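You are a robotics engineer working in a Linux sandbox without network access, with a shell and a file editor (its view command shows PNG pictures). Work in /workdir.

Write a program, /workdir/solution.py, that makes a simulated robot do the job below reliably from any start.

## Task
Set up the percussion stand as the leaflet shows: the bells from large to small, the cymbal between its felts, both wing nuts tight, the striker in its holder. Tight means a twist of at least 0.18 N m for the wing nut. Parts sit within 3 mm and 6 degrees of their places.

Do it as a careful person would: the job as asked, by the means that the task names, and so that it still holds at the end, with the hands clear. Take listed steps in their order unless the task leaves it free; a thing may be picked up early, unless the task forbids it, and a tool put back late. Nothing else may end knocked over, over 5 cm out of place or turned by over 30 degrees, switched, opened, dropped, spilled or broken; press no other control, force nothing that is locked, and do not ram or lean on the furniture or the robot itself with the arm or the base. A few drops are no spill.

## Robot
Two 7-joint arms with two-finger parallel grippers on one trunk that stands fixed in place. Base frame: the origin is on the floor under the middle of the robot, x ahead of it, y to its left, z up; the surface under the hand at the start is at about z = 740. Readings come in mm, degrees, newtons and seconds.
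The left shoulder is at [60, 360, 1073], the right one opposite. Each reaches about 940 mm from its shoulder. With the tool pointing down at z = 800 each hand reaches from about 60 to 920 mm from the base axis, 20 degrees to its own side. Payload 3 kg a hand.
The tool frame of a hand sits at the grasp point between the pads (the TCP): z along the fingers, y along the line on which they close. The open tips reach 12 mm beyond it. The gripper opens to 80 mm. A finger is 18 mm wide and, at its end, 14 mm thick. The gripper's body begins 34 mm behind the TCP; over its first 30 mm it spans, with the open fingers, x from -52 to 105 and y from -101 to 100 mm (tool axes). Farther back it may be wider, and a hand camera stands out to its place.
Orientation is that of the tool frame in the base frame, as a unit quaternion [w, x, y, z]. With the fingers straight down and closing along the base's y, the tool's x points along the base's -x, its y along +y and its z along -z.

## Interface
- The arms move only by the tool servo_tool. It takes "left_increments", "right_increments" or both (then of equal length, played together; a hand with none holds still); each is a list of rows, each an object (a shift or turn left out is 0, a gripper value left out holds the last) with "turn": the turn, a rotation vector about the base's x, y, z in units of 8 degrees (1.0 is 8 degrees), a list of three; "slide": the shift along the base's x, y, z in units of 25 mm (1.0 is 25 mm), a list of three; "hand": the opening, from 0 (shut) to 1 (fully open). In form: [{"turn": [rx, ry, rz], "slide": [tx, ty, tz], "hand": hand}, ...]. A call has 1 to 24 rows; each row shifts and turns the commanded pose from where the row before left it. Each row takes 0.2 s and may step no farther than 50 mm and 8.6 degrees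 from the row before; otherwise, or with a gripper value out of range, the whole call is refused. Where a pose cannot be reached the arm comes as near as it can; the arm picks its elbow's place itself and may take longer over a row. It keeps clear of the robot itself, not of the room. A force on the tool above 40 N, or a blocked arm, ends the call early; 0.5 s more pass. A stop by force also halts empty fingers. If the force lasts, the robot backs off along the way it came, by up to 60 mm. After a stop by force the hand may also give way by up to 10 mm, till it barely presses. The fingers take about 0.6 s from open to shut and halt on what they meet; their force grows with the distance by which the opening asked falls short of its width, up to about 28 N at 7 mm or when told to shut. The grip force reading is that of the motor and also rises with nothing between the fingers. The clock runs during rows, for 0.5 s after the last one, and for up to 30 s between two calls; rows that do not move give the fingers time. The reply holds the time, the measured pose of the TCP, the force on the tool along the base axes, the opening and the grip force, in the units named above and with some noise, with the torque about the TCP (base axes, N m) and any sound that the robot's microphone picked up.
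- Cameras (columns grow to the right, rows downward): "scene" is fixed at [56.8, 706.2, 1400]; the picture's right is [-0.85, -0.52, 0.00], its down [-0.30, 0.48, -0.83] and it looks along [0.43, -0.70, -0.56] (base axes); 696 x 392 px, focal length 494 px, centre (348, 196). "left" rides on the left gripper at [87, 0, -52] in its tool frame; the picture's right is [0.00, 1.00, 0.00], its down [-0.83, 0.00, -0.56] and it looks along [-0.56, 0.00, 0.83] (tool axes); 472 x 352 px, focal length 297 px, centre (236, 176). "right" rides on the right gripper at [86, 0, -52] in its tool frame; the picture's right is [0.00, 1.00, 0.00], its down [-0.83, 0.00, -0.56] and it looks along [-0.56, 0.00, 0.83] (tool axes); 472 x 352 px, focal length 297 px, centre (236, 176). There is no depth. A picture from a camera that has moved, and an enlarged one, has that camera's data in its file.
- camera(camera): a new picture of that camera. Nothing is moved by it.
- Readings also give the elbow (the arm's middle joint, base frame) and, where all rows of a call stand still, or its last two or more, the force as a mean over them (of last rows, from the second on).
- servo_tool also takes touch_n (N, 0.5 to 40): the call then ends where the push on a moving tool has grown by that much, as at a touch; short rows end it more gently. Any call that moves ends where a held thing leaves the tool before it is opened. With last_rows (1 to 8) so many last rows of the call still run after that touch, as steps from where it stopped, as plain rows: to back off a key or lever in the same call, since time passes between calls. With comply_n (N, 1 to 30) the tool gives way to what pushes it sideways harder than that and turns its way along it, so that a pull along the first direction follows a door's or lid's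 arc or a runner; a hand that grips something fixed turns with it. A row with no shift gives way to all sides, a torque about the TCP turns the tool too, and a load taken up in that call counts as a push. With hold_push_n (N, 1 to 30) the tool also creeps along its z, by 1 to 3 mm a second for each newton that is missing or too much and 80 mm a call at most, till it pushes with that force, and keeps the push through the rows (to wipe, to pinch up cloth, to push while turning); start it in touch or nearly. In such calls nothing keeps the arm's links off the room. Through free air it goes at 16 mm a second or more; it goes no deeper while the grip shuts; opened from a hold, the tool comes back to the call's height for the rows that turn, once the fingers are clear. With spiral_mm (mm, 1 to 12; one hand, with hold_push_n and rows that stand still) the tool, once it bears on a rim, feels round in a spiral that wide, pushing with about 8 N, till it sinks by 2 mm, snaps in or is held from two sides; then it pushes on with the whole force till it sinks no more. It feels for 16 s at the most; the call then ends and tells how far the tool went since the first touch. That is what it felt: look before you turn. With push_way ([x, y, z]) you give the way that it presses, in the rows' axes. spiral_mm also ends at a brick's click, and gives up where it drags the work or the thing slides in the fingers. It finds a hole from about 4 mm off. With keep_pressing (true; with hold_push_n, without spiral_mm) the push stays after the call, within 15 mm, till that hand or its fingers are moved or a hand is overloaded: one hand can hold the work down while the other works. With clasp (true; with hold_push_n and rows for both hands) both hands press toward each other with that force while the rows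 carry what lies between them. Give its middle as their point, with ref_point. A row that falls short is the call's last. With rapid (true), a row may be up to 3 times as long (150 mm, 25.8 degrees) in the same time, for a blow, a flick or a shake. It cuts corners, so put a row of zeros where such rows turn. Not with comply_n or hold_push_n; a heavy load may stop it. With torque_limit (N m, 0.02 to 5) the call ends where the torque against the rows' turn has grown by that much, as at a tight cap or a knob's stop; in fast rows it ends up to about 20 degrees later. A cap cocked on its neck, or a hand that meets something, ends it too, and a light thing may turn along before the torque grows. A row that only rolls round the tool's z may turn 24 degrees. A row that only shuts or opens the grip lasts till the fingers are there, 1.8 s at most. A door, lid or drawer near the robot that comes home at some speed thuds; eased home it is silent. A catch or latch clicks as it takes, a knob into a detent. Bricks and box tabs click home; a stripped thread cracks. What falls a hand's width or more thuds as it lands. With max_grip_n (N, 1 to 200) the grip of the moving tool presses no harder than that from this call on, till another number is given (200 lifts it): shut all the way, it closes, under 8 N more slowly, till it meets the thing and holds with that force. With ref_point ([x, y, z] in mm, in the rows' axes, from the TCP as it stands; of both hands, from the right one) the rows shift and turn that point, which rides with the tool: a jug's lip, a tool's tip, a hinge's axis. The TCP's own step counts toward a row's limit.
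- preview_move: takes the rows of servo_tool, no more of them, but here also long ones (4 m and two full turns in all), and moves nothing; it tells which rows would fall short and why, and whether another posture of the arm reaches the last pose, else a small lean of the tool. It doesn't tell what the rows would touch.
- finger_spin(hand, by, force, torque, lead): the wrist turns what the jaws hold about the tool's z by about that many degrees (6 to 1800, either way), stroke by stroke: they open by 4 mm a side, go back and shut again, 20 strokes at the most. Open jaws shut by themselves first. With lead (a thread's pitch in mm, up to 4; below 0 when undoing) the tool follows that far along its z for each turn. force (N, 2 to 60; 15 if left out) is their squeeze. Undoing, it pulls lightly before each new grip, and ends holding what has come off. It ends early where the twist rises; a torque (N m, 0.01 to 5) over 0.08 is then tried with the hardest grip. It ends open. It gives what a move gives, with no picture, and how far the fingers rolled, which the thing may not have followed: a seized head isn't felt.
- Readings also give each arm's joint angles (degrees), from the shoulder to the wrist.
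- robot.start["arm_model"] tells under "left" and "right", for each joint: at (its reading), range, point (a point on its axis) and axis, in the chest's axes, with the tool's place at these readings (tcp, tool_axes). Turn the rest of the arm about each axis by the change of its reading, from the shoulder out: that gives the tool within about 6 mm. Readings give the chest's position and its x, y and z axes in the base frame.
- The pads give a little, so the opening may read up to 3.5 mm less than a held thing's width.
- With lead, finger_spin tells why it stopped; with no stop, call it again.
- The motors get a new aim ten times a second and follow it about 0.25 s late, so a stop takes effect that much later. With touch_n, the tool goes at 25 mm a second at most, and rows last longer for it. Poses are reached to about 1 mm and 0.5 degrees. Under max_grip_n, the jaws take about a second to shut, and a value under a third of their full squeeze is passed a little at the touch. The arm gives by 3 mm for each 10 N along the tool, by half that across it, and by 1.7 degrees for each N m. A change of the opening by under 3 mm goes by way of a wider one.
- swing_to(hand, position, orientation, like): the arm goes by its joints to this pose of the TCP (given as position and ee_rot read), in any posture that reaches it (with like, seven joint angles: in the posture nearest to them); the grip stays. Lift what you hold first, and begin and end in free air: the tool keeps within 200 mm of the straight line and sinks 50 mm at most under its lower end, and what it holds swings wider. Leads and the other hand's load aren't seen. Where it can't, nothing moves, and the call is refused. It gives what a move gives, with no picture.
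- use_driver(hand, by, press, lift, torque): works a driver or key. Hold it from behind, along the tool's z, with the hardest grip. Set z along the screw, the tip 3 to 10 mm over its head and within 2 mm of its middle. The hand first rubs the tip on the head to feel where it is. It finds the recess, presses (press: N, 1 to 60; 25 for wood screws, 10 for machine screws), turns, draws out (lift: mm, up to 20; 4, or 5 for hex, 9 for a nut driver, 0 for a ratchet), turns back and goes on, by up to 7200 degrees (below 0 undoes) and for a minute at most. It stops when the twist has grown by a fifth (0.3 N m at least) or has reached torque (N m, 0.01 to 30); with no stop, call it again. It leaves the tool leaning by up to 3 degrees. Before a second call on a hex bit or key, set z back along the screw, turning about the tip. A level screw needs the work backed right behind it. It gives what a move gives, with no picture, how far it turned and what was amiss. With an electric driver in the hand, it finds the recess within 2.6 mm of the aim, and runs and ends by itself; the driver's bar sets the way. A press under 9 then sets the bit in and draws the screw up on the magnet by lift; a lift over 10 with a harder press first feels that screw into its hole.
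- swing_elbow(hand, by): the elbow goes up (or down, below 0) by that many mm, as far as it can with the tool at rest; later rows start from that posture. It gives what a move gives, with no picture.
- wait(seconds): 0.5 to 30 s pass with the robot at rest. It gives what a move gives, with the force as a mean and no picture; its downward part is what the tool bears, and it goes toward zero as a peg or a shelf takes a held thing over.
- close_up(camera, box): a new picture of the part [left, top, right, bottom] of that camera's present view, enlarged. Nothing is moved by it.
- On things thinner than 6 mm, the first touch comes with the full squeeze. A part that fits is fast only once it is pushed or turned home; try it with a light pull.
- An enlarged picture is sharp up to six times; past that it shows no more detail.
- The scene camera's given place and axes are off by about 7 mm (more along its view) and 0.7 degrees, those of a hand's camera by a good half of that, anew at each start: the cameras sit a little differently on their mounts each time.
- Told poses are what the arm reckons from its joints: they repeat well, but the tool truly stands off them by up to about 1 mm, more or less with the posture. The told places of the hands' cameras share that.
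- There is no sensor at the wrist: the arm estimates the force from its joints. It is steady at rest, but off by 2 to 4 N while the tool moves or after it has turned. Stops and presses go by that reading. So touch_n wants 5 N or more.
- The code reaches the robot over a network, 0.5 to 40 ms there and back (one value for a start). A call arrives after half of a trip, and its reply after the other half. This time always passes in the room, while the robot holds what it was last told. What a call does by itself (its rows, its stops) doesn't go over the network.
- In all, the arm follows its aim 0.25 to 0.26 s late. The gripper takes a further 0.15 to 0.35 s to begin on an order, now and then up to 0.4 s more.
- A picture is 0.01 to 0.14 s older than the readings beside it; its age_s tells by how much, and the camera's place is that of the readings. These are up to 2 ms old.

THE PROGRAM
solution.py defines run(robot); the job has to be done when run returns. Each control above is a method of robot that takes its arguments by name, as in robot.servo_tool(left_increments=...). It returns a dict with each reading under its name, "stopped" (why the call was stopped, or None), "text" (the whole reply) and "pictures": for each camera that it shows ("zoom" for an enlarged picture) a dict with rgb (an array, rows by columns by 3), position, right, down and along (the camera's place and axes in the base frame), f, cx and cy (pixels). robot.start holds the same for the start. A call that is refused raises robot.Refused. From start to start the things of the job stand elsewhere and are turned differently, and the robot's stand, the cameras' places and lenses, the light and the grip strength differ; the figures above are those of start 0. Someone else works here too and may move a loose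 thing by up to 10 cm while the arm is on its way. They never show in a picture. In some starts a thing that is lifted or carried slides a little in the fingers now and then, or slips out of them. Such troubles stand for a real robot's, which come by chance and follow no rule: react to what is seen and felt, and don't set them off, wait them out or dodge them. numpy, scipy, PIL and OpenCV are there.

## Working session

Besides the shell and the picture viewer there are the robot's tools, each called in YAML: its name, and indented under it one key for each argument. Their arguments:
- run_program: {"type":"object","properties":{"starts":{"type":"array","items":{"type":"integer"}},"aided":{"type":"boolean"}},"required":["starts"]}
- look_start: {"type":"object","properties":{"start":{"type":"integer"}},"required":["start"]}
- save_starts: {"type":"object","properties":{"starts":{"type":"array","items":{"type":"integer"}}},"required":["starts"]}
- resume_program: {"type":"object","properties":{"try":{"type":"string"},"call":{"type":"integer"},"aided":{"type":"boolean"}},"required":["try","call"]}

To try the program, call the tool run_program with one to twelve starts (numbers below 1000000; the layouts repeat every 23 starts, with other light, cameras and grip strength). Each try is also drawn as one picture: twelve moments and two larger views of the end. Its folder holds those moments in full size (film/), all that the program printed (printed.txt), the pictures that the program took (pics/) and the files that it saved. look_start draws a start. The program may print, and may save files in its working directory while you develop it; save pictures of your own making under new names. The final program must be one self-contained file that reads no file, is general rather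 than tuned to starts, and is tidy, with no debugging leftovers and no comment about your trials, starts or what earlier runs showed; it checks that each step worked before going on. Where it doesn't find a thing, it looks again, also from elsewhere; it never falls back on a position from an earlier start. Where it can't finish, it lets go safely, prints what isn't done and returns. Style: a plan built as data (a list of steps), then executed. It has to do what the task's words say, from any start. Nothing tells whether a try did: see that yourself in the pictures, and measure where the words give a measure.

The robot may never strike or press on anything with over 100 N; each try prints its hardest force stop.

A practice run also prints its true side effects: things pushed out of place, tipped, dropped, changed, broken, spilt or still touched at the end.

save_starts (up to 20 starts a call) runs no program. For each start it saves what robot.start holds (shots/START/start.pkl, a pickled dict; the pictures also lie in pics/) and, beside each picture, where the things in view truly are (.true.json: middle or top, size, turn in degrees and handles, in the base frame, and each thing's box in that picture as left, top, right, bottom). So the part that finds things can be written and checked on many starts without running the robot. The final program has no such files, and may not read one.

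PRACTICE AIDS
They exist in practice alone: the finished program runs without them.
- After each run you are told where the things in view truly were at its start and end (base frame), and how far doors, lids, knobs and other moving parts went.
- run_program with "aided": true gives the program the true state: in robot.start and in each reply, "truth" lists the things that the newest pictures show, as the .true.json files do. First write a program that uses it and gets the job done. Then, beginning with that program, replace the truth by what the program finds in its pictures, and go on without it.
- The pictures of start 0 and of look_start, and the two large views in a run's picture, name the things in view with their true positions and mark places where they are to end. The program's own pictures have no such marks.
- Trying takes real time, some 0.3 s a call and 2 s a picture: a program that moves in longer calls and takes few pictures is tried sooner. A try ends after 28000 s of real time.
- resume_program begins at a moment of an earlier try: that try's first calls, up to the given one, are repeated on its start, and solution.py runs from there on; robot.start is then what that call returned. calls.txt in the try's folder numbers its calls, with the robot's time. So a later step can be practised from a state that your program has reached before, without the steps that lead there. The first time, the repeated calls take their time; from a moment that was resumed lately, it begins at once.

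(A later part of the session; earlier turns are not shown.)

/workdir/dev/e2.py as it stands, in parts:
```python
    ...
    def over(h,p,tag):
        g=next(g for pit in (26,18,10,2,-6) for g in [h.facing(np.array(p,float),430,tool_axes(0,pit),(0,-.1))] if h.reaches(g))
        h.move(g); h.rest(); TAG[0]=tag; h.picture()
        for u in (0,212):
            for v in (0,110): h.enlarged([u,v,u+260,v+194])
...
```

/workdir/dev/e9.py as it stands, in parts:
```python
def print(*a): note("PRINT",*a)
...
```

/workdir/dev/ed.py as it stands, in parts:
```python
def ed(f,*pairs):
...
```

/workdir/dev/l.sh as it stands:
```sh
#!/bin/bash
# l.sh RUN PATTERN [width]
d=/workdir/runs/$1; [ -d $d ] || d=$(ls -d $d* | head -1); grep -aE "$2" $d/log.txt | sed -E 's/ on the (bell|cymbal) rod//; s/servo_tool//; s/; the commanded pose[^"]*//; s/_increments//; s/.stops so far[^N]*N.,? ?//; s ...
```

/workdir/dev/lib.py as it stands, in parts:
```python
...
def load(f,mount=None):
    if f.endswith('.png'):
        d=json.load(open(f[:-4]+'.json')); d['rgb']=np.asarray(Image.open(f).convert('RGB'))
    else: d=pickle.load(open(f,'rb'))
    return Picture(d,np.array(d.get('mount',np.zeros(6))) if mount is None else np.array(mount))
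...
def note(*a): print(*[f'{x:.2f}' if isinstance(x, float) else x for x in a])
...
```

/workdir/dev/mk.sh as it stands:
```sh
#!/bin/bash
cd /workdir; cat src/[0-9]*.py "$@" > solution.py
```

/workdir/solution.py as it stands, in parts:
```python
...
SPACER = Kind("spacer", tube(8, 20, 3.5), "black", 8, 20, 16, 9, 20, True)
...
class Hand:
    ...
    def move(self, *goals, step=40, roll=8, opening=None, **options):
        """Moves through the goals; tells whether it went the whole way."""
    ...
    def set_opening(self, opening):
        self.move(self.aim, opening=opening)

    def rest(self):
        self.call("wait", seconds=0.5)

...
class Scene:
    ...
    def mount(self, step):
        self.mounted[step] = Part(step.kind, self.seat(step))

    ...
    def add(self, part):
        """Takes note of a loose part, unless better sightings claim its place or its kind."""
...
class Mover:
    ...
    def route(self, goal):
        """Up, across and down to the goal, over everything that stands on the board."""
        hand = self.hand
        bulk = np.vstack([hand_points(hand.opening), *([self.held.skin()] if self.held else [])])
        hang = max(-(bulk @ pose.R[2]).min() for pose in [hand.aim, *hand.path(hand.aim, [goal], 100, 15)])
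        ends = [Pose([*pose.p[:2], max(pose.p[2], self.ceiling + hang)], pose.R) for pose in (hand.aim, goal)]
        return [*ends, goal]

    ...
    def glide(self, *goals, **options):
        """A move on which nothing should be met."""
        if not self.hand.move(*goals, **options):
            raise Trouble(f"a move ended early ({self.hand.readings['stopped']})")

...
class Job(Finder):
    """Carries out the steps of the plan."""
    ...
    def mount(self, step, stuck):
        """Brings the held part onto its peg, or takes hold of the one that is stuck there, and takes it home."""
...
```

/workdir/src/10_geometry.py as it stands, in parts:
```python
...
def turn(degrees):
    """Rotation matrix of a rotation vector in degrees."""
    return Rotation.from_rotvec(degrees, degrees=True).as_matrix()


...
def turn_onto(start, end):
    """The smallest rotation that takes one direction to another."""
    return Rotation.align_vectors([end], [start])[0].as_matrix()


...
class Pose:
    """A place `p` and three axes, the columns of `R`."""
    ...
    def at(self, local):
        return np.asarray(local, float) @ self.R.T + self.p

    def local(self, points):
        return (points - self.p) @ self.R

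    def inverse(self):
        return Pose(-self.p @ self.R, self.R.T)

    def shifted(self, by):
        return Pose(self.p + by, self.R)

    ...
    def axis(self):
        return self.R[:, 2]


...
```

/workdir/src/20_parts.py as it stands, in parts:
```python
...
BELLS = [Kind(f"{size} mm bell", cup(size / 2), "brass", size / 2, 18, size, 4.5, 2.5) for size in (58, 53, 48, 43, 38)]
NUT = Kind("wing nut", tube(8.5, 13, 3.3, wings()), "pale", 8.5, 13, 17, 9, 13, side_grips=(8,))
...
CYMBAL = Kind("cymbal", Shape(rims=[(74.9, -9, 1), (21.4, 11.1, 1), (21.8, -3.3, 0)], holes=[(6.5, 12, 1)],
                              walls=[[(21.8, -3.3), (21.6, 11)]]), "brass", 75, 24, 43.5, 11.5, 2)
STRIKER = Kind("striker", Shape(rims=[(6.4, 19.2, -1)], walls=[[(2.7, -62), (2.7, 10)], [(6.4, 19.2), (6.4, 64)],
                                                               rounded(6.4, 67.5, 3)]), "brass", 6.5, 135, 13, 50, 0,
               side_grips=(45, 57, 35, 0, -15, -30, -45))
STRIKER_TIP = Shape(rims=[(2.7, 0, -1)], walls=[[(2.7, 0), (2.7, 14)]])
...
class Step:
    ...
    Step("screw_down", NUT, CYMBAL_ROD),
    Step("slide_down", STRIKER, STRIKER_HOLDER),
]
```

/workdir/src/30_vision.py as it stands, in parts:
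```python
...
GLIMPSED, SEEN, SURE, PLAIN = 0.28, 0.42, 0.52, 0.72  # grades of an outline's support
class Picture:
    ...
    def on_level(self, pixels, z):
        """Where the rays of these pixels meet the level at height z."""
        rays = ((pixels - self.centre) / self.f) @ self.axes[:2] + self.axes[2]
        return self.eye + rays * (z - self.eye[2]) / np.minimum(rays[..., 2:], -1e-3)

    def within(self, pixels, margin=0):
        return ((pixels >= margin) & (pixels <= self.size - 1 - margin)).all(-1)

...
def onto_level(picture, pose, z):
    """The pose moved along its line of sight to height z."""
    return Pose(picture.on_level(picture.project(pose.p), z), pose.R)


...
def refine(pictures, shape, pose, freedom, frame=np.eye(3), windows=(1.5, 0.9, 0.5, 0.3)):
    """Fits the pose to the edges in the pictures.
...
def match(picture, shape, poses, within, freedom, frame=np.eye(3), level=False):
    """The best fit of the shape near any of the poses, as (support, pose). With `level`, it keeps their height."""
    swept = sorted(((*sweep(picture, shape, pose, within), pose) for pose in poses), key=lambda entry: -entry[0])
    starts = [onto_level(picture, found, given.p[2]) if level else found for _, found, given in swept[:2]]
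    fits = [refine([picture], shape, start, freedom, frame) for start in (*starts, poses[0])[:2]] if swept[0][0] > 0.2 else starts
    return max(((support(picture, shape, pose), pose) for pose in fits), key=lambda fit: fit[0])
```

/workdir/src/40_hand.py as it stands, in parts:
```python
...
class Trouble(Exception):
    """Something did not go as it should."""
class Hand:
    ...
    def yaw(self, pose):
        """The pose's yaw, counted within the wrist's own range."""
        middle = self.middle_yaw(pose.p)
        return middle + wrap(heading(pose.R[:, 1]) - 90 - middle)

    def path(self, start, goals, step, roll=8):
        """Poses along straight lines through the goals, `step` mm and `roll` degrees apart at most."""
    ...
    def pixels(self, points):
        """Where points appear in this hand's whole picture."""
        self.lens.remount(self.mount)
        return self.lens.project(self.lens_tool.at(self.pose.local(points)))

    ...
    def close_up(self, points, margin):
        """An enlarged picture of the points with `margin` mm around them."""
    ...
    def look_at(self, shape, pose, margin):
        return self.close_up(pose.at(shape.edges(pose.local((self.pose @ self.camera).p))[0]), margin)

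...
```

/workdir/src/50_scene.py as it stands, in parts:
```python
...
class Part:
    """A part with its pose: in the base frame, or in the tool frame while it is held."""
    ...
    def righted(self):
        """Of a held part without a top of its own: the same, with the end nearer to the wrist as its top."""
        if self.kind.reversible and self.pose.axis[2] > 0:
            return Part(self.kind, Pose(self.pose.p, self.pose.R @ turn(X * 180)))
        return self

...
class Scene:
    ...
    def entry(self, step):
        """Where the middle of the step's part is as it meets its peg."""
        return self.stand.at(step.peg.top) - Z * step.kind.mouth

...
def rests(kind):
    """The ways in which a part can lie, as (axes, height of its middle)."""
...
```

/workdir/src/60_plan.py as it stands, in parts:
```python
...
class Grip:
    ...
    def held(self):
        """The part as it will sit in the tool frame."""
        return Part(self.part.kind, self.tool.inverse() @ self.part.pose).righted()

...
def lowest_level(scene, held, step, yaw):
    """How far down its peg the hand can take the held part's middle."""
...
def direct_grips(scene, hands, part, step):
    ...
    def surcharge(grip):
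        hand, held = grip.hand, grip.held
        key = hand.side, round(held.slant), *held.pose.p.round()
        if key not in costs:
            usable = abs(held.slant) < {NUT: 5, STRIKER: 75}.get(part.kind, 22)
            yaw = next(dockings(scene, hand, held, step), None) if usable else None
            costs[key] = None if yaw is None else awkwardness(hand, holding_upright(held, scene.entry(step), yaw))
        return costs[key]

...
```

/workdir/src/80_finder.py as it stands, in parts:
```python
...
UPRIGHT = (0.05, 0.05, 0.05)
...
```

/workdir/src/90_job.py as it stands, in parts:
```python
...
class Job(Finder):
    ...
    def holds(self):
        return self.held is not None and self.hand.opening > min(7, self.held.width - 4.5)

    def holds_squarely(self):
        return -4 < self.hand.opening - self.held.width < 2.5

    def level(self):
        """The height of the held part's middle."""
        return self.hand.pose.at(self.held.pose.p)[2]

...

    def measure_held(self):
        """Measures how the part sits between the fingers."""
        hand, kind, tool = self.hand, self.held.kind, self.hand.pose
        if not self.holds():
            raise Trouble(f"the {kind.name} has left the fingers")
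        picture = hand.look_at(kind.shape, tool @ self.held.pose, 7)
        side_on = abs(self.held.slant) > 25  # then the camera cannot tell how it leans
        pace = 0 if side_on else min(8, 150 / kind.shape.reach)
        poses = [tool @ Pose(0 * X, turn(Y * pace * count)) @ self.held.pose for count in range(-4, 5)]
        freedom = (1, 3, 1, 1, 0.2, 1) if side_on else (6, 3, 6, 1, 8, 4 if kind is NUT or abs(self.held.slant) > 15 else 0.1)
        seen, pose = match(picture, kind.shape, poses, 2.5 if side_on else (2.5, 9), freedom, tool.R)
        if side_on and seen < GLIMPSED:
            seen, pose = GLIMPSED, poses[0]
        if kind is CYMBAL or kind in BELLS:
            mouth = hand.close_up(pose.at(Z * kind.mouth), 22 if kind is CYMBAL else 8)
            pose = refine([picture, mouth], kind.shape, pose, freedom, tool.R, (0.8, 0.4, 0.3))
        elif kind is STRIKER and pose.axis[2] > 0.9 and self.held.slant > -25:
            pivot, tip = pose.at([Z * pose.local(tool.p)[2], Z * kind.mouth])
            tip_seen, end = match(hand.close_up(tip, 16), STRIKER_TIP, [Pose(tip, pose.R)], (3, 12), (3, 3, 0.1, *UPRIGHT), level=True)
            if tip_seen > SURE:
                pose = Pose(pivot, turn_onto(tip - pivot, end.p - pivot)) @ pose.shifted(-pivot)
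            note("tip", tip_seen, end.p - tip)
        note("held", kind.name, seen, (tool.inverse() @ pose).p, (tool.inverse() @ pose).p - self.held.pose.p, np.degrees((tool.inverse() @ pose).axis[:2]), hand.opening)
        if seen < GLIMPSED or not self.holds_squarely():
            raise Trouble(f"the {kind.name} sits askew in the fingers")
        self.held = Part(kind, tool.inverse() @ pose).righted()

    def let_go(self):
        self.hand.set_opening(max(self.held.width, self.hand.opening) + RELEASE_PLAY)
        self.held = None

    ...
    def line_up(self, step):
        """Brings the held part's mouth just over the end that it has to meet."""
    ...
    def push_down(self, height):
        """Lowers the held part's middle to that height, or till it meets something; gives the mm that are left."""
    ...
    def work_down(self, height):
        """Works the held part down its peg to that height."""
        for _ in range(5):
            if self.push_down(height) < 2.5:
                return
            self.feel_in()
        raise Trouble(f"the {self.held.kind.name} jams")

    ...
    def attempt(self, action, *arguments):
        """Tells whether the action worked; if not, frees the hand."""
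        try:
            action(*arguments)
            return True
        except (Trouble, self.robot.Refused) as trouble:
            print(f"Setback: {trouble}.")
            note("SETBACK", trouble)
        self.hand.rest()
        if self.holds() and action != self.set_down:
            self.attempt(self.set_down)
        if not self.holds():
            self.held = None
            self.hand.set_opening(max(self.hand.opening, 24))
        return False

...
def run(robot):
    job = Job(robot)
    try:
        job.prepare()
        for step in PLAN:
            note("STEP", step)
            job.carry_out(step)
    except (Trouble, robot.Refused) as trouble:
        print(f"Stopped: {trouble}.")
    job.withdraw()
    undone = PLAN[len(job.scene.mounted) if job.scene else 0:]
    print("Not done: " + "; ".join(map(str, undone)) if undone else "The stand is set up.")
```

```bash
cd /workdir; cat dev/ed.py; cat dev/st.sh dev/e8.py dev/full.py dev/quick.py; ls runs/025_start32/state*; ls runs/025_start40/state* | tail -3; cat > /tmp/e.py <<'EOF'
import sys; sys.path.insert(0,'/workdir/dev')
from ed import ed
ed('90', ('    def measure_held(self):','    def let_go(self):'), '''    def sight_held(self):
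        """The best fit of the held part, as (support, pose)."""
        hand, kind, tool = self.hand, self.held.kind, self.hand.pose
        picture = hand.look_at(kind.shape, tool @ self.held.pose, 7)
        side_on = abs(self.held.slant) > 25  # then the camera cannot tell how it leans
        pace = 0 if side_on else min(8, 150 / kind.shape.reach)
        poses = [tool @ Pose(0 * X, turn(Y * pace * count)) @ self.held.pose for count in range(-4, 5)]
        freedom = (1, 3, 1, 1, 0.2, 1) if side_on else (6, 3, 6, 1, 8, 4 if kind is NUT or abs(self.held.slant) > 15 else 0.1)
        seen, pose = match(picture, kind.shape, poses, 2.5 if side_on else (2.5, 9), freedom, tool.R)
        if side_on and seen < GLIMPSED:
            return GLIMPSED, poses[0]
        if kind is CYMBAL or kind in BELLS:
            mouth = hand.close_up(pose.at(Z * kind.mouth), 22 if kind is CYMBAL else 8)
            pose = refine([picture, mouth], kind.shape, pose, freedom, tool.R, (0.8, 0.4, 0.3))
        return seen, pose

    def sight_tip(self):
        """The held striker, swung about the grip till its tip fits the picture, as (support, pose)."""
        hand = self.hand
        pose = hand.pose @ self.held.pose
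        pivot, tip = pose.at([Z * pose.local(hand.pose.p)[2], Z * STRIKER.mouth])
        if pose.axis[2] < 0.9 or not hand.lens.within(hand.pixels(tip), 5):
            return GLIMPSED, pose
        seen, end = match(hand.close_up(tip, 16), STRIKER_TIP, [Pose(tip, pose.R)], (4, 12), (3, 3, 0.1, *UPRIGHT), level=True)
        note("tip", seen, end.p - tip)
        if seen < SEEN:
            return self.sight_held()
        return seen, Pose(pivot, turn_onto(tip - pivot, end.p - pivot)) @ pose.shifted(-pivot)

    def measure_held(self):
        """Measures how the part sits between the fingers."""
        kind, tool = self.held.kind, self.hand.pose
        if not self.holds():
            raise Trouble(f"the {kind.name} has left the fingers")
        seen, pose = self.sight_tip() if kind is STRIKER else self.sight_held()
        note("held", kind.name, seen, (tool.inverse() @ pose).p, (tool.inverse() @ pose).p - self.held.pose.p, np.degrees((tool.inverse() @ pose).axis[:2]), self.hand.opening)
        if seen < GLIMPSED or not self.holds_squarely():
            raise Trouble(f"the {kind.name} sits askew in the fingers")
        self.held = Part(kind, tool.inverse() @ pose).righted()

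''')
EOF
python /tmp/e.py; grep -n "def " src/90_job.py | head -20
```

```text
def ed(f,*pairs):
    import glob
    f=glob.glob(f'/workdir/src/{f}*')[0]; s=open(f).read()
    for old,new in zip(pairs[::2],pairs[1::2]):
        if isinstance(old,tuple):
            a=s.index(old[0]); b=len(s) if old[1] is None else s.index(old[1],a); s=s[:a]+new+s[b:]
        else:
            assert s.count(old)==1,(s.count(old),old); s=s.replace(old,new)
    open(f,'w').write(s)
#!/bin/bash
# st.sh STATEFILE EXPERIMENT
cd /workdir; python -c "print('STATE=',open('$1','rb').read())" > /tmp/state.py; dev/mk.sh dev/dbg.py dev/quick.py /tmp/state.py $2
@quiet
def run(robot):
    job=load_state(robot,STATE); job.scene.note_props()
    for step in PLAN[len(job.scene.mounted):]:
        note('STEP',step,_time.process_time()); job.carry_out(step); save_state(job)
    job.withdraw()

_run=run; _co=Job.carry_out; _init=Job.__init__
def _co2(job,step):
    note('cpu',_time.process_time(),_time.strftime('%H:%M:%S')); save_state(job); _co(job,step)
def _init2(job,robot):
    _init(job,robot); robot.hands={h.side:h for h in job.hands}
Job.carry_out=_co2; Job.__init__=_init2
@quiet
def run(robot):
    robot=Spy(robot); SPY.append(robot); _run(robot)
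def print(*a): note("PRINT",*a)

def save_state(job):
    sc=job.scene
    pickle.dump(dict(h=[(h.mount,h.bias,h.aim.p,h.aim.R) for h in (job.left,job.right)],stand=(sc.stand.p,sc.stand.R),props=sc.props,active=int(job.hand is job.right),
        loose=[(p.kind.name,p.pose.p,p.pose.R) for p in sc.loose],mounted=[PLAN.index(s) for s in sc.mounted],
        held=job.held and (job.held.kind.name,job.held.pose.p,job.held.pose.R)),open(f'state{SPY[0].n}.pk','wb'))
def load_state(robot,b):
    robot=Spy(robot); SPY.append(robot); job=Job(robot); robot.hands={h.side:h for h in job.hands}
    d=pickle.loads(b); K={s.kind.name:s.kind for s in PLAN}
    for h,(m,bi,p,R) in zip((job.left,job.right),d['h']):
        h.mount,h.bias=m,bi
        if p is not None: h.aim=Pose(p,R)
    sc=job.scene=Scene(Pose(*d['stand'])); sc.props=d.get('props',[]); job.hand=None if d['active'] is None else (job.left,job.right)[d['active']]
    sc.loose=[Part(K[n],Pose(p,R)) for n,p,R in d['loose']]
    for i in d['mounted']: sc.mounted[PLAN[i]]=Part(PLAN[i].kind,sc.seat(PLAN[i]))
    if d['held']: job.held=Part(K[d['held'][0]],Pose(*d['held'][1:]))
    return job
def quiet(f):
    def g(robot):
        try: f(robot)
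        except Exception as e:
            import traceback; note('CRASH',' | '.join(l.strip() for l in traceback.format_exc().split('\n')[-8:] if '^^' not in l))
    return g
runs/025_start32/state136.pk
runs/025_start32/state163.pk
runs/025_start32/state223.pk
runs/025_start32/state257.pk
runs/025_start32/state287.pk
runs/025_start32/state312.pk
runs/025_start32/state341.pk
runs/025_start32/state369.pk
runs/025_start32/state401.pk
runs/025_start32/state437.pk
runs/025_start32/state470.pk
runs/025_start32/state567.pk
runs/025_start32/state592.pk
runs/025_start32/state624.pk
runs/025_start32/state649.pk
runs/025_start32/state683.pk
runs/025_start32/state708.pk
runs/025_start32/state871.pk
runs/025_start40/state805.pk
runs/025_start40/state833.pk
runs/025_start40/state966.pk
16:    def holds(self):
19:    def holds_squarely(self):
22:    def level(self):
26:    def choose(self, options):
34:    def close_on(self, grip):
48:    def pick_up(self, part, options):
71:    def sight_held(self):
87:    def sight_tip(self):
100:    def measure_held(self):
111:    def let_go(self):
115:    def set_down(self):
131:    def move_aside(self, part):
136:    def fetch(self, step):
139:        def options(part):
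159:    def line_up(self, step):
178:    def push_down(self, height):
191:    def feel_in(self):
202:    def work_down(self, height):
210:    def slide_down(self, step):
215:    def screw_down(self, step):
```

```bash
cd /workdir; for s in 27 32 42; do echo "=== $s"; awk '/STEP.*striker/{f=1} f' runs/025_start$s/log.txt | grep -aE '^# [0-9]+ (take|held|tip|set down|SETBACK|push|inspect|survey|guide)' | tail -n +13 | sed 's/ on the holder//; s/striker //' | cut -c1-120 | head -32; done
```

```text
=== 27
# 957 survey [('striker', 0.63, [606.0, 246.0, 755.0], 90)]
# 964 take left [561.14 255.98 761.88] -11.71 5.00 21.40
# 968 held 0.28 [-43.97  -0.    11.77] [ 0. -0.  0.] [-57.14  -0.22] 4.40
# 969 set down [444.73  -1.1  755.44] 5.00 [ 0.98 -0.21  0.01]
# 971 push [444.87  -2.12 755.68] 0.24 [0.1 1.9 0.7]
# 977 guide 0.85 [591.74 200.64 792.99] [0.21 0.18 0.  ]
# 985 take left [430.94   0.36 763.88] -11.99 25.00 21.40
# 989 held 0.28 [-15.36  -1.81   4.72] [ 2.45 -1.81  1.79] [-52.02  -0.26] 4.40
# 989 SETBACK the cannot be brought to its place as it is held
# 991 set down [445.49 179.08 754.75] 25.00 [ 0.98 -0.21 -0.  ]
# 993 push [445.79 178.26 755.24] 0.49 [-0.4  1.1  1.1]
# 995 survey [('striker', 1, [446.0, 178.0, 755.0], 90)]
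# 1000 guide 0.85 [591.73 200.64 792.99] [-0.01  0.   -0.  ]
# 1008 take left [448.68 177.96 764.23] -11.65 25.00 21.40
# 1012 held 0.28 [-4.45  0.   10.32] [-0.  0.  0.] [-51.2   -0.14] 4.10
# 1013 SETBACK the cannot be brought to its place as it is held
# 1015 set down [445.53 199.08 756.44] 25.00 [ 0.98 -0.2   0.03]
# 1017 push [445.86 198.6  756.37] -0.08 [0.8 2.1 1.1]
# 1019 survey [('striker', 1, [446.0, 199.0, 756.0], 88)]
# 1024 guide 0.85 [591.88 200.48 792.99] [ 0.15 -0.16  0.  ]
# 1031 take left [445.16 195.08 764.23] -11.70 25.00 21.40
# 1035 held 0.28 [-5.12  0.    9.59] [-0.  0.  0.] [-51.29  -0.39] 4.10
# 1036 SETBACK the cannot be brought to its place as it is held
# 1038 set down [445.68 198.92 756.22] 25.00 [ 0.98 -0.21  0.03]
# 1040 push [445.18 197.64 756.25] 0.03 [ 0.3 -0.8  0.9]
# 1042 survey [('striker', 1, [445.0, 198.0, 756.0], 88)]
# 1047 guide 0.85 [591.97 200.43 792.99] [ 0.09 -0.05  0.  ]
# 1054 take left [430.34 198.86 764.4 ] -11.87 30.00 21.40
# 1058 held 0.28 [-18.9    0.     2.64] [0. 0. 0.] [-49.06  -0.72] 4.10
# 1062 guide 0.68 [592.22 202.11 792.86] [ 0.25  1.68 -0.13]
# 1063 held 0.28 [-18.9    0.     2.64] [-0.  0.  0.] [-49.06  -0.72] 4.10
# 1071 push [594.3  201.5  863.61] 32.62 [-1.8 -2.5 -1.1]
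=== 32
# 1158 survey []
# 1192 survey [('striker', 0.59, [737.0, 192.0, 756.0], 89)]
# 1199 take left [700.55 215.26 763.65] -33.41 5.00 21.40
# 1203 held 0.28 [-44.39   0.    11.83] [0. 0. 0.] [-57.22   0.44] 4.40
# 1204 set down [545.42 -27.14 758.53] 5.00 [ 0.84 -0.54  0.04]
# 1206 push [545.57 -26.26 757.91] -0.62 [-0.7 -1.2  1. ]
# 1213 guide 0.84 [690.12 153.78 791.71] [0.02 0.28 0.  ]
# 1222 SETBACK the is no longer where it was
# 1234 survey [('striker', 0.6, [552.0, 44.0, 753.0], 90)]
# 1240 guide 0.83 [691.59 155.09 794.58] [0.21 0.03 0.  ]
# 1255 take left [547.6   53.45 766.12] -56.08 35.00 21.40
# 1259 held 0.28 [-17.67  -0.    -0.55] [ 0. -0.  0.] [-46.67  -0.29] 4.20
# 1263 guide 0.68 [691.47 154.87 794.62] [-0.12 -0.22  0.05]
# 1264 held 0.28 [-17.67  -0.    -0.55] [ 0. -0.  0.] [-46.67  -0.29] 4.00
# 1267 push [691.26 153.78 835.04] 2.46 [ 1.3 -0.2  3.9]
# 1273 inspect 0.70 [0.23 0.44 1.03] 0.21 0.28
# 1276 inspect 0.61 [1.48 1.06 0.22] 0.65 1.01
=== 42
# 954 survey [('striker', 0.52, [725.0, 296.0, 755.0], 90)]
# 961 take left [666.86 297.95 762.7 ] -2.96 5.00 29
# 966 held 0.40 [-57.06  -0.69  14.53] [-1.98 -0.69 -1.41] [57.    1.27] 12.10
# 967 set down [441.99  61.64 755.62] 5.00 [-0.83  0.56  0.01]
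# 969 push [441.83  61.95 756.01] 0.40 [ 0.9 -0.3  2. ]
# 975 guide 0.83 [588.45 303.64 793.27] [0.21 0.04 0.  ]
# 983 take left [420.34  78.7  765.63] -31.41 35.00 29
```

```bash
cd /workdir; cat > /tmp/e.py <<'EOF'
import sys; sys.path.insert(0,'/workdir/dev')
from ed import ed
ed('90', '''        if pose.axis[2] < 0.9 or not hand.lens.within(hand.pixels(tip), 5):
            return GLIMPSED, pose
''','''        if pose.axis[2] < 0.9 or not -25 < self.held.slant < 10:  # the camera has no telling view of the tip
            return GLIMPSED, pose
''',
'''    def slide_down(self, step):
        lowest = lowest_level(self.scene, self.held, step, self.hand.yaw(self.hand.aim))
        self.work_down(lowest + self.hand.bias[2] + 0.5)
        self.let_go()
''','''    def release_level(self, step):
        return lowest_level(self.scene, self.held, step, self.hand.yaw(self.hand.aim)) + self.hand.bias[2] + 0.5

    def slide_down(self, step):
        self.work_down(self.release_level(step))
        self.let_go()

    def stick_in(self, step):
        """Lowers the striker into its holder. A touch on the rim tells how far it sticks out, for a better aim."""
        hand = self.hand
        for _ in range(3):
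            self.push_down(self.release_level(step))
            depth = (self.scene.entry(step) + hand.bias)[2] - self.level()
            if depth > 12:
                break
            self.held.pose = self.held.pose.shifted(depth * Z @ hand.pose.R)
            self.line_up(step)
        self.slide_down(step)
''',
'''        except (Trouble, self.robot.Refused) as trouble:''','''        except (Trouble, ValueError, self.robot.Refused) as trouble:''',
'''    except (Trouble, robot.Refused) as trouble:''','''    except (Trouble, ValueError, robot.Refused) as trouble:''')
ed('20','Step("slide_down", STRIKER','Step("stick_in", STRIKER')
ed('60','STRIKER: 75}','STRIKER: 58}')
EOF
python /tmp/e.py; cat dev/g3.py; dev/l.sh 025_start40 '^# (3[0-4][0-9]) ' 140 | grep -v feel | head -30; dev/l.sh 025_start42 '^# (19[0-9]|20[0-9]|21[0-9]) ' 160 | grep -v spot | head
```

```text
from dry import *
import dry
rng=np.random.default_rng(1)
for n,p,yaw in [(11,(589,188),-37),(11,(589,188),143),(2,(570,220),0),(16,(560,230),100),(0,(600,260),200),(19,(480,200),60)][int(sys.argv[1])::2]:
    rb,job=build(n); job.scene=sc=Scene(Pose(job.o+[540,40,748])); sc.loose=job.parts; sc.note_props()
    for s in PLAN[:-1]: sc.mount(s)
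    sc.loose=job.parts=[Part(STRIKER,Pose(job.o+[*p,754.5],turn(Z*yaw)@turn(Y*90)))]; t0=time.time()
    try: job.use(job.left); job.carry_out(PLAN[-1])
    except Trouble as e: EV.append(str(e))
    print(n,p,yaw,EV[:8],round(time.time()-t0),flush=True)
# 300 guide 53 mm bell 0.64 [739.08 145.13 887.91] [-0.15  0.19  0.  ]
# 302 held 53 mm bell 0.61 [ 1.25 -1.11  4.61] [ 0.51  0.07 -0.06] [ 0.5 -0. ] 51.20
# 304 settle [-0.01  0.71  0.18]
# 305 settle [-0.01  0.61  0.08]
# 306 settle [ 0.59 -0.29 -0.12]
# 307 settle [ 0.59 -0.29 -0.12]
# 308 settle [-0.81 -0.19 -0.12]
# 309 settle [-0.11  0.81 -0.62]
# 310 push [739.19 145.25 863.89] 9.98 [-1.9 -0.5  0.9]
# 311 push [739.29 145.15 863.89] 9.98 [ 0.   0.8 -0.8]
# 342 PRINT Setback: the 53 mm bell does not go on.
# 342 SETBACK the 53 mm bell does not go on
# 344 set down 53 mm bell [551.55 200.02 756.91] 0.50 [0. 0. 1.]
# 346 push [550.99 200.38 757.2 ] 0.30 [ 0.8 -1.2 -0.4]
# 348 survey [(53 mm bell,1,[551.0,200.0,757.0],0)]
# 191 inspect 58 mm bell 0.68 [ 0.02  0.69 -0.5 ] 0.69 0.14
# 191 STEP spacer
# 191 cpu 115.27 08:34:24
# 196 recheck spacer 0.84 [383.62  62.02 758.22] [ 0.23  0.48 -0.02] [0. 0. 1.]
# 199 recheck spacer 0.85 [383.71  62.4  758.18] [ 0.09  0.38 -0.04] [-0.  0.  1.]
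# 199 take spacer left [383.71  62.4  767.22] -20.00 0.00 32
# 202 PRINT Setback: the fingers missed the spacer.
# 202 SETBACK the fingers missed the spacer
# 216 survey [(spacer,0.77,[353.0,-20.0,750.0],0),(spacer,0.7,[350.0,104.0,748.0],90),(spacer,0.66,[417.0,12.0,758.0],0),(spacer,0.64,[348.0,442.0,748.0],90)]
```

```bash
cd /workdir; dev/l.sh 025_start42 '^(199|20[0-3]) ' 200;  dev/l.sh 025_start42 '^# [0-9]+ survey' 400 | head -1; dev/l.sh 025_start40 '^# (31[2-9]|32[0-9]|34[01]) feel' 100 | cut -c7- | paste - - ; cd dev; (timeout 500 python g3.py 0 & timeout 500 python g3.py 1; wait) 2>&1 | cut -c1-260
```

```text
199 close_up {camera: left,box: [181,169,285,246]}
200  {left: 10,touch_n: 8} t=281.8 p=[383.9,62.1,765.4] o=32.1 g=0.0 F=[-0.4,1.8,0.2] T=[-0.3,-0.18,0.15] J=[19,24,17,144,-30,14,45] 
201  {left: 1} t=282.9 p=[383.9,62.2,765.4] o=0.0 g=29.6 F=[-0.3,2.1,0.0] T=[-0.31,-0.18,0.11] J=[19,24,17,144,-30,13,45] 
202  {left: 1} t=284.2 p=[383.9,62.2,765.4] o=32.0 g=0.1 F=[-0.3,2.3,0.2] T=[-0.34,-0.17,0.1] J=[19,24,17,144,-30,14,45] 
203 wait {seconds: 0.5} 
# 137 survey [(seat washer,0.89,[490.0,-20.0,754.0],0),(43 mm bell,0.88,[419.0,436.0,757.0],0),(53 mm bell,0.87,[419.0,346.0,757.0],0),(38 mm bell,0.87,[509.0,356.0,757.0],0),(48 mm bell,0.86,[609.0,436.0,757.0],0),(58 mm bell,0.86,[529.0,446.0,757.0],0),(felt,0.86,[415.0,-25.0,754.0],0),(felt,0.85,[415.0,-90.0,754.0],0),(spacer,0.84,[383.0,62.0,758.0],0),(sleeve,0.84,[395.0,-129.0,761.0],0),(spac
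feel [-0.5  0.4  0. ] 0.00 [-1.5  0.2  4.6]	feel [-0.3 -0.9 -0.2] -0.20 [-1.   0.3  5. ]
feel [ 0.8  0.6 -0.3] -0.30 [-1.4 -0.6  4.2]	feel [-1.   0.  -0.3] -0.30 [-1.8  1.   4.2]
feel [ 0.8 -0.4 -0.4] -0.40 [-1.5  1.   4. ]	feel [-0.7  0.6 -0.1] -0.10 [1.4 0.  4.3]
feel [-0.5 -0.9 -0.2] -0.20 [-0.6  0.7  2.6]	feel [ 0.7  0.2 -0.2] -0.20 [-3.5 -0.4  3.4]
feel [-1.2  0.1 -0.3] -0.30 [ 1.6 -2.   2.6]	feel [ 0.3 -0.8 -0.3] -0.30 [-4.   3.4  4.7]
feel [ 0.5  0.7 -0.3] -0.30 [-2.  -1.8  3.6]	feel [-1.  -0.4 -0.4] -0.40 [0.9 1.  5.8]
feel [ 0.8 -0.2 -0.3] -0.30 [-7.4  0.8  5.3]	feel [-0.7  0.4 -0.1] -0.10 [-0.1 -0.2  3.1]
feel [-0.3 -1.1 -0.2] -0.20 [1.8 3.2 3.7]	feel [ 0.6  0.4 -0.1] -0.10 [-3.7  0.8  2.6]
feel [-0.9  0.1 -0.4] -0.40 [2.  0.2 0.4]	feel [ 0.4 -0.8 -0.3] -0.30 [-3.9  4.4  3.5]
feel [ 0.7  0.1 -0.4] -0.40 [-7.8  0.3  5.8]	feel [-0.8  0.4 -0.2] -0.20 [ 4.9 -0.7  2.7]
11 (589, 188) -37 ['L5', 'set down striker p5 z0.0', 'R35'] 26
11 (589, 188) 143 ['L20', 'set down striker p20 z0.0', 'L40'] 40
16 (560, 230) 100 ['L25', 'set down striker p25 z0.0', 'L40'] 23
2 (570, 220) 0 ['L15', 'set down striker p15 z0.0', 'L25', 'set down striker p25 z0.0', 'L35'] 51
19 (480, 200) 60 ['L35'] 14
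0 (600, 260) 200 ['L35'] 13
```

```bash
cd /workdir; cat > /tmp/e.py <<'EOF'
import sys; sys.path.insert(0,'/workdir/dev')
from ed import ed
ed('90','''        except (Trouble, ValueError, self.robot.Refused) as trouble:''','''        except Exception as trouble:  # a refused call or a fit that breaks down is a setback too''',
'''    except (Trouble, ValueError, robot.Refused) as trouble:''','''    except Exception as trouble:''')
ed('50','''        return [(turn(Z * yaw), kind.height / 2) for yaw in range(0, 180, 8)]
''','''        lying = [turn(Z * yaw) @ turn(X * 90) @ turn(Z * roll) for yaw in range(0, 360, 10) for roll in (-19, 0, 19)]
        return [(turn(Z * yaw), kind.height / 2) for yaw in range(0, 180, 8)] + [(axes, kind.radius) for axes in lying]
''')
EOF
python /tmp/e.py; cat dev/lib.py | head -30; cat > dev/t11.py <<'EOF'
from lib import *
import re
W=rests(NUT); up,ly=W[:23],W[23:]
for run in sorted(glob.glob('../runs/025_*'))[int(sys.argv[1])::2]:
    out={'s':[],'r':[],'o':[]}
    for l in open(run+'/log.txt',errors='ignore'):
        m=re.match(r'# (\d+) (spot|recheck wing nut)',l)
        if not m or (m[2]=='spot' and int(m[1])>170): continue
        p=load(f'{run}/{int(m[1]):04d}.pkl'); g=p.on_level(p.size/2,757)
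        r=[round(100*match(p,NUT.shape,[onto_level(p,Pose(g,a),748+h) for a,h in w],30 if m[2]=='spot' else 10,(9,9,1,.1,.1,9),level=True)[0]) for w in (up,ly)]
        out['r' if m[2]!='spot' else 's' if 'wing nut' in l else 'o'].append(r)
    print(run[-2:],'spot',out['s'],'re',out['r'],'other max',np.max(out['o'],0))
EOF
cd dev; (python t11.py 0 & python t11.py 1; wait) | tr -d ,
```

```text
import glob, pickle, json, sys, time
from PIL import Image
for _f in sorted(glob.glob('/workdir/src/[0-9]*.py')):
    exec(compile(open(_f).read(),_f,'exec'))
np.set_printoptions(suppress=True,precision=2,linewidth=200,legacy='1.25')
def load(f,mount=None):
    if f.endswith('.png'):
        d=json.load(open(f[:-4]+'.json')); d['rgb']=np.asarray(Image.open(f).convert('RGB'))
    else: d=pickle.load(open(f,'rb'))
    return Picture(d,np.array(d.get('mount',np.zeros(6))) if mount is None else np.array(mount))
def draw(pic,items,label='',gamma=.7,up=1):
    im=(255*(pic.rgb/255)**gamma).astype(np.uint8)
    im=cv2.resize(im,None,fx=up,fy=up,interpolation=cv2.INTER_CUBIC)
    for k,(shape,pose) in enumerate(items):
        for u,v in (pic.outline(shape,pose)[1]+.5)*up-.5:
            if abs(u)<5000 and abs(v)<5000: cv2.circle(im,(int(u*16),int(v*16)),12,[(0,255,0),(255,0,255),(0,255,255)][k%3],-1,cv2.LINE_AA,4)
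    im=np.ascontiguousarray(im[::-1,::-1])
    for i,l in enumerate(label.split('\n')): cv2.putText(im,l,(3,13+14*i),0,.45,(255,255,0),1,cv2.LINE_AA)
    return im
def sheet(ims,out='/workdir/pics/m.png',cols=4,scale=1):
    h=max(i.shape[0] for i in ims); w=max(i.shape[1] for i in ims); cols=min(cols,len(ims))
    W=np.zeros((h*((len(ims)+cols-1)//cols),w*cols,3),np.uint8)
    for i,im in enumerate(ims): W[h*(i//cols):h*(i//cols)+im.shape[0],w*(i%cols):w*(i%cols)+im.shape[1]]=im
    if scale!=1: W=cv2.resize(W,None,fx=scale,fy=scale,interpolation=cv2.INTER_AREA)
    Image.fromarray(W).save(out)
def note(*a): print(*[f'{x:.2f}' if isinstance(x, float) else x for x in a])
TINT=[]
27 spot [[64 13] [60 6] [34 10]] re [[62 19] [56 23] [62 19] [57 28]] other max [44 33]
32 spot [[56 7] [70 20]] re [[64 17] [64 23] [65 20] [62 22]] other max [46 29]
42 spot [[64 16] [64 7] [63 11]] re [[62 17] [63 27] [62 21] [53 29]] other max [49 34]
26 spot [[65 14] [62 12]] re [[64 19] [60 26] [61 19] [54 29]] other max [51 30]
28 spot [[66 11] [62 15] [66 15]] re [[65 22] [59 26] [61 19] [50 29]] other max [46 29]
40 spot [[62 14] [68 13] [16 19] [66 16] [24 17] [64 17]] re [[67 19] [62 24] [59 17] [54 30]] other max [47 36]
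```

```bash
cd /workdir; cat dev/dbg.py; python -c "
import json,glob
d=json.load(open(sorted(glob.glob('shots/0/pics/*scene.true.json'))[0])); d=d if isinstance(d,list) else d.get('things',d)
print([ (x if 'nut' in str(x.get('name')) else x.get('name')) for x in d])"; grep -ah -B3 -E "left the tool|leaves the tool|slipped|left the fingers" runs/02[0-5]_*/log.txt | grep -aE "left the tool|leaves|slipped" | cut -c1-260 | head -5
```

```text
# ---- development harness
import pickle, os, time as _time
np.set_printoptions(suppress=True, precision=2, linewidth=200, legacy='1.25')
TAG = ['']
class Spy:
    def __init__(s, robot):
        s.r = robot; s.start = robot.start; s.Refused = robot.Refused; s.n = 0; s.last = dict(robot.start); s.truth = robot.start.get('truth'); s.hands = {}
        s.log = open('log.txt', 'w')
    def __getattr__(s, name):
        def f(**k):
            s.n += 1
            r = getattr(s.r, name)(**k)
            if r.get('truth'): s.truth = r['truth']
            if 'left_position' in r: s.last = r
            extra = [x for x in r['text'].split('\n') if not x.startswith(('left_', 'right_', 'chest', 'time', 'left joints', 'right joints'))]
            h = 'left' if 'left_increments' in k or k.get('hand') == 'left' else 'right' if 'right_increments' in k or k.get('hand') == 'right' else None
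            line = f"{s.n} {name} { {a: (len(b) if 'incr' in a else b) for a, b in k.items()} }"
            if h and 'left_position' in r:
                line += f" t={r['time']} p={r[h+'_position']} o={r[h+'_opening']} g={r[h+'_grip_force']} F={r[h+'_ft_force']} T={r[h+'_wrist_torque']} J={[int(j) for j in r[h+'_joint angles']]}"
            if name not in ('camera', 'close_up'): line += f" {extra}"
            s.log.write(line + '\n'); s.log.flush()
            for p in r.get('pictures', {}).values():
                d = dict(p); h = k['camera']; d['truth'] = s.truth; d['side'] = h; d['tag'] = TAG[0]
                if h != 'scene':
                    d['tcp'] = s.last[h + '_position']; d['quat'] = np.roll(s.last[h + '_ee_rot'], -1); d['open'] = s.last[h + '_opening']
                    if h in s.hands: d['mount'] = s.hands[h].mount.copy()
                pickle.dump(d, open(f'{s.n:04d}.pkl', 'wb'))
            return r
        return f
SPY = []
def note(*a):
    s = SPY[0]; s.log.write(f'# {s.n} ' + ' '.join(f'{x:.2f}' if isinstance(x, float) else str(x) for x in a) + '\n'); s.log.flush()
['bell spacer', 'cup bell', 'bell spacer', 'cup bell', 'bell spacer', 'cup bell', 'bell spacer', 'cup bell', 'bell spacer', 'cup bell', 'seat washer', 'cymbal sleeve', 'cymbal felt', 'china cymbal', 'cymbal felt', 'bell striker']
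182 servo_tool {'left_increments': 17} t=256.1 p=[582.2, 238.5, 927.9] o=0.0 g=18.8 F=[-1.1, -1.0, 2.3] T=[0.03, -0.25, -0.12] J=[12, 9, 0, 129, 0, 40, 63] ['stopped in row 9 (left hand): the held thing left the tool; the commanded pose is now the measured one
# 182 SETBACK a move ended early (stopped in row 9 (left hand): the held thing left the tool; the commanded pose is now the measured one)
158 servo_tool {'left_increments': 3} t=249.0 p=[630.1, 190.5, 807.2] o=0.0 g=33.3 F=[-0.2, 0.0, 0.4] T=[-0.05, -0.04, -0.15] J=[19, 31, -3, 117, 3, 31, 89] ['stopped in row 1 (left hand): the held thing left the tool; the commanded pose is now the measured on
# 158 SETBACK a move ended early (stopped in row 1 (left hand): the held thing left the tool; the commanded pose is now the measured one)
342 servo_tool {'left_increments': 5} t=449.6 p=[657.0, 284.3, 801.3] o=0.0 g=31.5 F=[-1.1, -0.8, 0.3] T=[0.23, -0.04, -0.2] J=[11, 33, -4, 115, 5, 31, 78] ['stopped in row 5 (left hand): the held thing left the tool; the commanded pose is now the measured one
```

```bash
cd /workdir; cat > dev/drop.py <<'EOF'

_lu=Job.line_up; _sv=Job.survey; _DONE=set(); _rng=np.random.default_rng(int(_time.time()*1000)%1000)
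def _lu2(job,step):
    if step.kind is not SPACER and step not in _DONE:
        _DONE.add(step); hand=job.hand
        goal=Pose(job.scene.stand.at(step.peg.top)+Z*60,hand.aim.R); up,over,_=job.route(goal); f=_rng.uniform(-.3,.55)
        if f<0: job.glide(Pose(hand.aim.p-f/.3*(up.p-hand.aim.p),up.R),step=30); hand.set_opening(80)
        else:
            job.glide(up,Pose(up.p+max(f-.3,0)*(over.p-up.p),up.R),step=30)
            hand.move(Pose(up.p+(f+.15)*(over.p-up.p),up.R),step=20,opening=80); hand.rest()
        note('DROP',step.kind.name,f,hand.pose.p); job.held=None
        raise Trouble('dropped')
    _lu(job,step)
Job.line_up=_lu2
_co3=Job.carry_out
def _co4(job,step):
    try: _co3(job,step)
    except Trouble as e: note('GAVEUP',step,e); job.scene.mount(step)
Job.carry_out=_co4
EOF
dev/mk.sh dev/dbg.py dev/quick.py dev/full.py dev/drop.py; python -m py_compile solution.py
```

```text
(no output)
```

run_program:
  starts: [6,8,12,13]
  aided: true

```text
start 6: the program ran to its end; ended at 2119 s after 1547 calls; force stops 1, the hardest at 40 N; side effects: perc bell was dropped, not set down; perc cymbal was dropped, not set down; perc bell was dropped, not set down; perc bell was dropped, not set down; perc bell was dropped, not set down; picture: runs/026_start6/film.png
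truly, at the start (base frame, mm): bell spacer middle [352.0, 205.0, 750.0], turned -168.0 degrees; cup bell middle [515.0, 385.0, 757.0], turned 90.0 degrees; bell spacer middle [657.0, 345.0, 758.0], turned -120.0 degrees; cup bell middle [420.0, 295.0, 757.0], turned 90.0 degrees; bell spacer middle [440.0, 180.0, 758.0], turned -87.0 degrees; cup bell middle [610.0, 385.0, 757.0], turned 90.0 degrees; bell spacer middle [509.0, -14.0, 758.0], turned -98.0 degrees; cup bell middle [420.0, 385.0, 757.0], turned 90.0 degrees; bell spacer middle [386.0, 125.0, 758.0], turned 102.0 degrees; cup bell middle [510.0, 305.0, 757.0], turned 90.0 degrees; seat washer middle [490.0, -70.0, 754.0], turned 90.0 degrees; cymbal sleeve middle [459.0, 24.0, 760.0], turned 120.0 degrees; cymbal felt middle [401.0, -59.0, 754.0], turned -129.0 degrees; china cymbal middle [610.0, -102.0, 760.0], turned 90.0 degrees; cymbal felt middle [415.0, -140.0, 754.0], turned 90.0 degrees; bell striker middle [664.0, 317.0, 820.0], turned 90.0 degrees
truly, at the end (base frame, mm): cup bell middle [592.0, 196.0, 776.0], turned 18.0 degrees; cup bell middle [591.0, 196.0, 799.0], turned 53.0 degrees; cup bell middle [592.0, 195.0, 821.0], turned 31.0 degrees; cup bell middle [591.0, 196.0, 843.0], turned 118.0 degrees; cup bell middle [592.0, 196.0, 866.0], turned 70.0 degrees; china cymbal middle [591.0, 70.0, 814.0], turned 103.0 degrees; cymbal felt middle [591.0, 70.0, 832.0], turned 101.0 degrees; bell striker middle [446.0, 31.0, 754.0], turned 177.0 degrees; wing nut middle [591.0, 71.0, 849.0], turned 159.0 degrees; wing nut middle [591.0, 196.0, 886.0], turned -22.0 degrees; band t-shirt middle [496.0, 569.0, 771.0], its own corners (two of the hem, then the upper outer ends) [[596.0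, 515.0, 746.0], [495.0, 626.0, 745.0], [497.0, 615.0, 762.0], [532.0, 488.0, 745.0]], the middle of its top edge [426.0, 595.0, 751.0], 21% lying open; shirt basket middle [500.0, 580.0, 770.0], turned -90.0 degrees; white fader cap middle [640.0, -552.0, 747.0], turned -115.0 degrees

start 8: the program ran to its end; ended at 7101 s after 3313 calls; force stops 0; side effects: perc bell was dropped, not set down; perc cymbal was dropped, not set down; perc bell was dropped, not set down; perc bell was dropped, not set down; perc bell was dropped, not set down; picture: runs/026_start8/film.png
truly, at the start (base frame, mm): bell spacer middle [528.0, -15.0, 758.0], turned -170.0 degrees; cup bell middle [665.0, 235.0, 757.0], turned 90.0 degrees; bell spacer middle [608.0, 26.0, 758.0], turned 36.0 degrees; cup bell middle [570.0, 145.0, 757.0], turned 90.0 degrees; bell spacer middle [639.0, -285.0, 758.0], turned -131.0 degrees; cup bell middle [760.0, 235.0, 757.0], turned 90.0 degrees; bell spacer middle [814.0, 20.0, 758.0], turned -9.0 degrees; cup bell middle [567.0, 213.0, 757.0], turned 73.0 degrees; bell spacer middle [637.0, -29.0, 758.0], turned 119.0 degrees; cup bell middle [660.0, 155.0, 757.0], turned 90.0 degrees; seat washer middle [640.0, -220.0, 754.0], turned 90.0 degrees; cymbal sleeve middle [601.0, -233.0, 760.0], turned -23.0 degrees; cymbal felt middle [565.0, -225.0, 754.0], turned 90.0 degrees; china cymbal middle [760.0, -252.0, 760.0], turned 90.0 degrees; cymbal felt middle [549.0, -305.0, 754.0], turned 125.0 degrees; bell striker middle [814.0, 167.0, 820.0], turned 90.0 degrees
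truly, at the end (base frame, mm): cup bell middle [555.0, -99.0, 757.0], turned -93.0 degrees; cup bell middle [742.0, 45.0, 796.0], turned 120.0 degrees; bell spacer middle [742.0, 44.0, 860.0], turned -121.0 degrees; cup bell middle [742.0, 44.0, 819.0], turned 40.0 degrees; bell spacer middle [741.0, 44.0, 773.0], turned 6.0 degrees; cup bell middle [741.0, 45.0, 841.0], turned 104.0 degrees; cup bell middle [530.0, -34.0, 757.0], turned -7.0 degrees; china cymbal middle [741.0, -80.0, 814.0], turned 115.0 degrees; cymbal felt middle [742.0, -80.0, 832.0], turned 147.0 degrees; bell striker middle [740.0, 100.0, 830.0], turned -43.0 degrees; wing nut middle [741.0, -81.0, 849.0], turned -164.0 degrees; wing nut middle [741.0, 44.0, 886.0], turned -16.0 degrees; band t-shirt middle [646.0, 419.0, 771.0], its own corners (two of the hem, then the upper outer ends) [[746.0, 365.0, 746.0], [645.0, 476.0, 745.0], [647.0, 465.0, 762.0], [682.0, 338.0, 745.0]], the middle of its top edge [576.0, 445.0, 751.0], 21% lying open; shirt basket middle [650.0, 430.0, 770.0], turned -90.0 degrees

start 12: the program ran to its end; ended at 1706 s after 1305 calls; force stops 0; side effects: perc bell was dropped, not set down; perc bell was dropped, not set down; perc cymbal was dropped, not set down; perc bell was dropped, not set down; perc bell was dropped, not set down; picture: runs/026_start12/film.png
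truly, at the start (base frame, mm): bell spacer middle [367.0, -29.0, 758.0], turned 47.0 degrees; cup bell middle [515.0, 285.0, 757.0], turned 90.0 degrees; bell spacer middle [354.0, -148.0, 750.0], turned -62.0 degrees; cup bell middle [420.0, 195.0, 757.0], turned 90.0 degrees; bell spacer middle [497.0, -125.0, 758.0], turned -98.0 degrees; cup bell middle [610.0, 285.0, 757.0], turned 90.0 degrees; bell spacer middle [504.0, -286.0, 758.0], turned 119.0 degrees; cup bell middle [402.0, 290.0, 757.0], turned -9.0 degrees; bell spacer middle [661.0, -33.0, 758.0], turned -27.0 degrees; cup bell middle [510.0, 205.0, 757.0], turned 90.0 degrees; seat washer middle [490.0, -170.0, 754.0], turned 90.0 degrees; cymbal sleeve middle [367.0, 14.0, 760.0], turned 64.0 degrees; cymbal felt middle [422.0, -167.0, 754.0], turned -49.0 degrees; china cymbal middle [610.0, -202.0, 760.0], turned 90.0 degrees; cymbal felt middle [415.0, -240.0, 754.0], turned 90.0 degrees; bell striker middle [664.0, 217.0, 820.0], turned 90.0 degrees
truly, at the end (base frame, mm): cup bell middle [589.0, 95.0, 776.0], turned 75.0 degrees; cup bell middle [591.0, 95.0, 799.0], turned 91.0 degrees; cup bell middle [590.0, 95.0, 821.0], turned 46.0 degrees; cup bell middle [591.0, 95.0, 843.0], turned 5.0 degrees; cup bell middle [590.0, 94.0, 866.0], turned 58.0 degrees; cymbal sleeve middle [590.0, -30.0, 824.0], turned 66.0 degrees; china cymbal middle [590.0, -30.0, 814.0], turned 110.0 degrees; cymbal felt middle [590.0, -30.0, 832.0], turned 155.0 degrees; bell striker middle [588.0, 151.0, 830.0], turned 115.0 degrees; wing nut middle [590.0, 95.0, 886.0], turned -32.0 degrees; wing nut middle [532.0, 22.0, 759.0], turned -120.0 degrees; band t-shirt middle [496.0, 469.0, 771.0], its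 own corners (two of the hem, then the upper outer ends) [[596.0, 415.0, 746.0], [495.0, 526.0, 745.0], [497.0, 515.0, 762.0], [532.0, 388.0, 745.0]], the middle of its top edge [426.0, 495.0, 751.0], 21% lying open; shirt basket middle [500.0, 480.0, 770.0], turned -90.0 degrees; white fader cap middle [640.0, -652.0, 747.0], turned -115.0 degrees

start 13: the program ran to its end; ended at 1361 s after 1139 calls; force stops 0; side effects: perc bell was dropped, not set down; perc bell was dropped, not set down; perc bell was dropped, not set down; perc bell was dropped, not set down; picture: runs/026_start13/film.png
truly, at the start (base frame, mm): bell spacer middle [417.0, 138.0, 758.0], turned -10.0 degrees; cup bell middle [565.0, 435.0, 757.0], turned 90.0 degrees; bell spacer middle [573.0, 169.0, 758.0], turned -171.0 degrees; cup bell middle [470.0, 345.0, 757.0], turned 90.0 degrees; bell spacer middle [472.0, 31.0, 758.0], turned 175.0 degrees; cup bell middle [657.0, 417.0, 757.0], turned 2.0 degrees; bell spacer middle [447.0, 238.0, 758.0], turned 19.0 degrees; cup bell middle [458.0, 413.0, 757.0], turned -22.0 degrees; bell spacer middle [466.0, 183.0, 758.0], turned 141.0 degrees; cup bell middle [560.0, 355.0, 757.0], turned 90.0 degrees; seat washer middle [540.0, -20.0, 754.0], turned 90.0 degrees; cymbal sleeve middle [536.0, 184.0, 760.0], turned -123.0 degrees; cymbal felt middle [465.0, -25.0, 754.0], turned 90.0 degrees; china cymbal middle [660.0, -52.0, 760.0], turned 90.0 degrees; cymbal felt middle [465.0, -90.0, 754.0], turned 90.0 degrees; bell striker middle [714.0, 367.0, 820.0], turned 90.0 degrees
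truly, at the end (base frame, mm): cup bell middle [639.0, 246.0, 776.0], turned 34.0 degrees; cup bell middle [639.0, 246.0, 798.0], turned 87.0 degrees; cup bell middle [639.0, 245.0, 821.0], turned 32.0 degrees; cup bell middle [640.0, 245.0, 843.0], turned -77.0 degrees; cup bell middle [640.0, 245.0, 866.0], turned 84.0 degrees; cymbal sleeve middle [640.0, 120.0, 824.0], turned -52.0 degrees; china cymbal middle [640.0, 120.0, 814.0], turned 103.0 degrees; cymbal felt middle [640.0, 121.0, 832.0], turned 96.0 degrees; bell striker middle [639.0, 304.0, 830.0], turned 95.0 degrees; wing nut middle [571.0, 192.0, 759.0], turned 109.0 degrees; wing nut middle [640.0, 245.0, 886.0], turned 166.0 degrees; band t-shirt middle [546.0, 620.0, 771.0], its own corners (two of the hem, then the upper outer ends) [[646.0, 566.0, 746.0], [545.0, 676.0, 745.0], [547.0, 665.0, 762.0], [581.0, 538.0, 745.0]], the middle of its top edge [476.0, 645.0, 751.0], 21% lying open; shirt basket middle [550.0, 630.0, 770.0], turned -90.0 degrees
```

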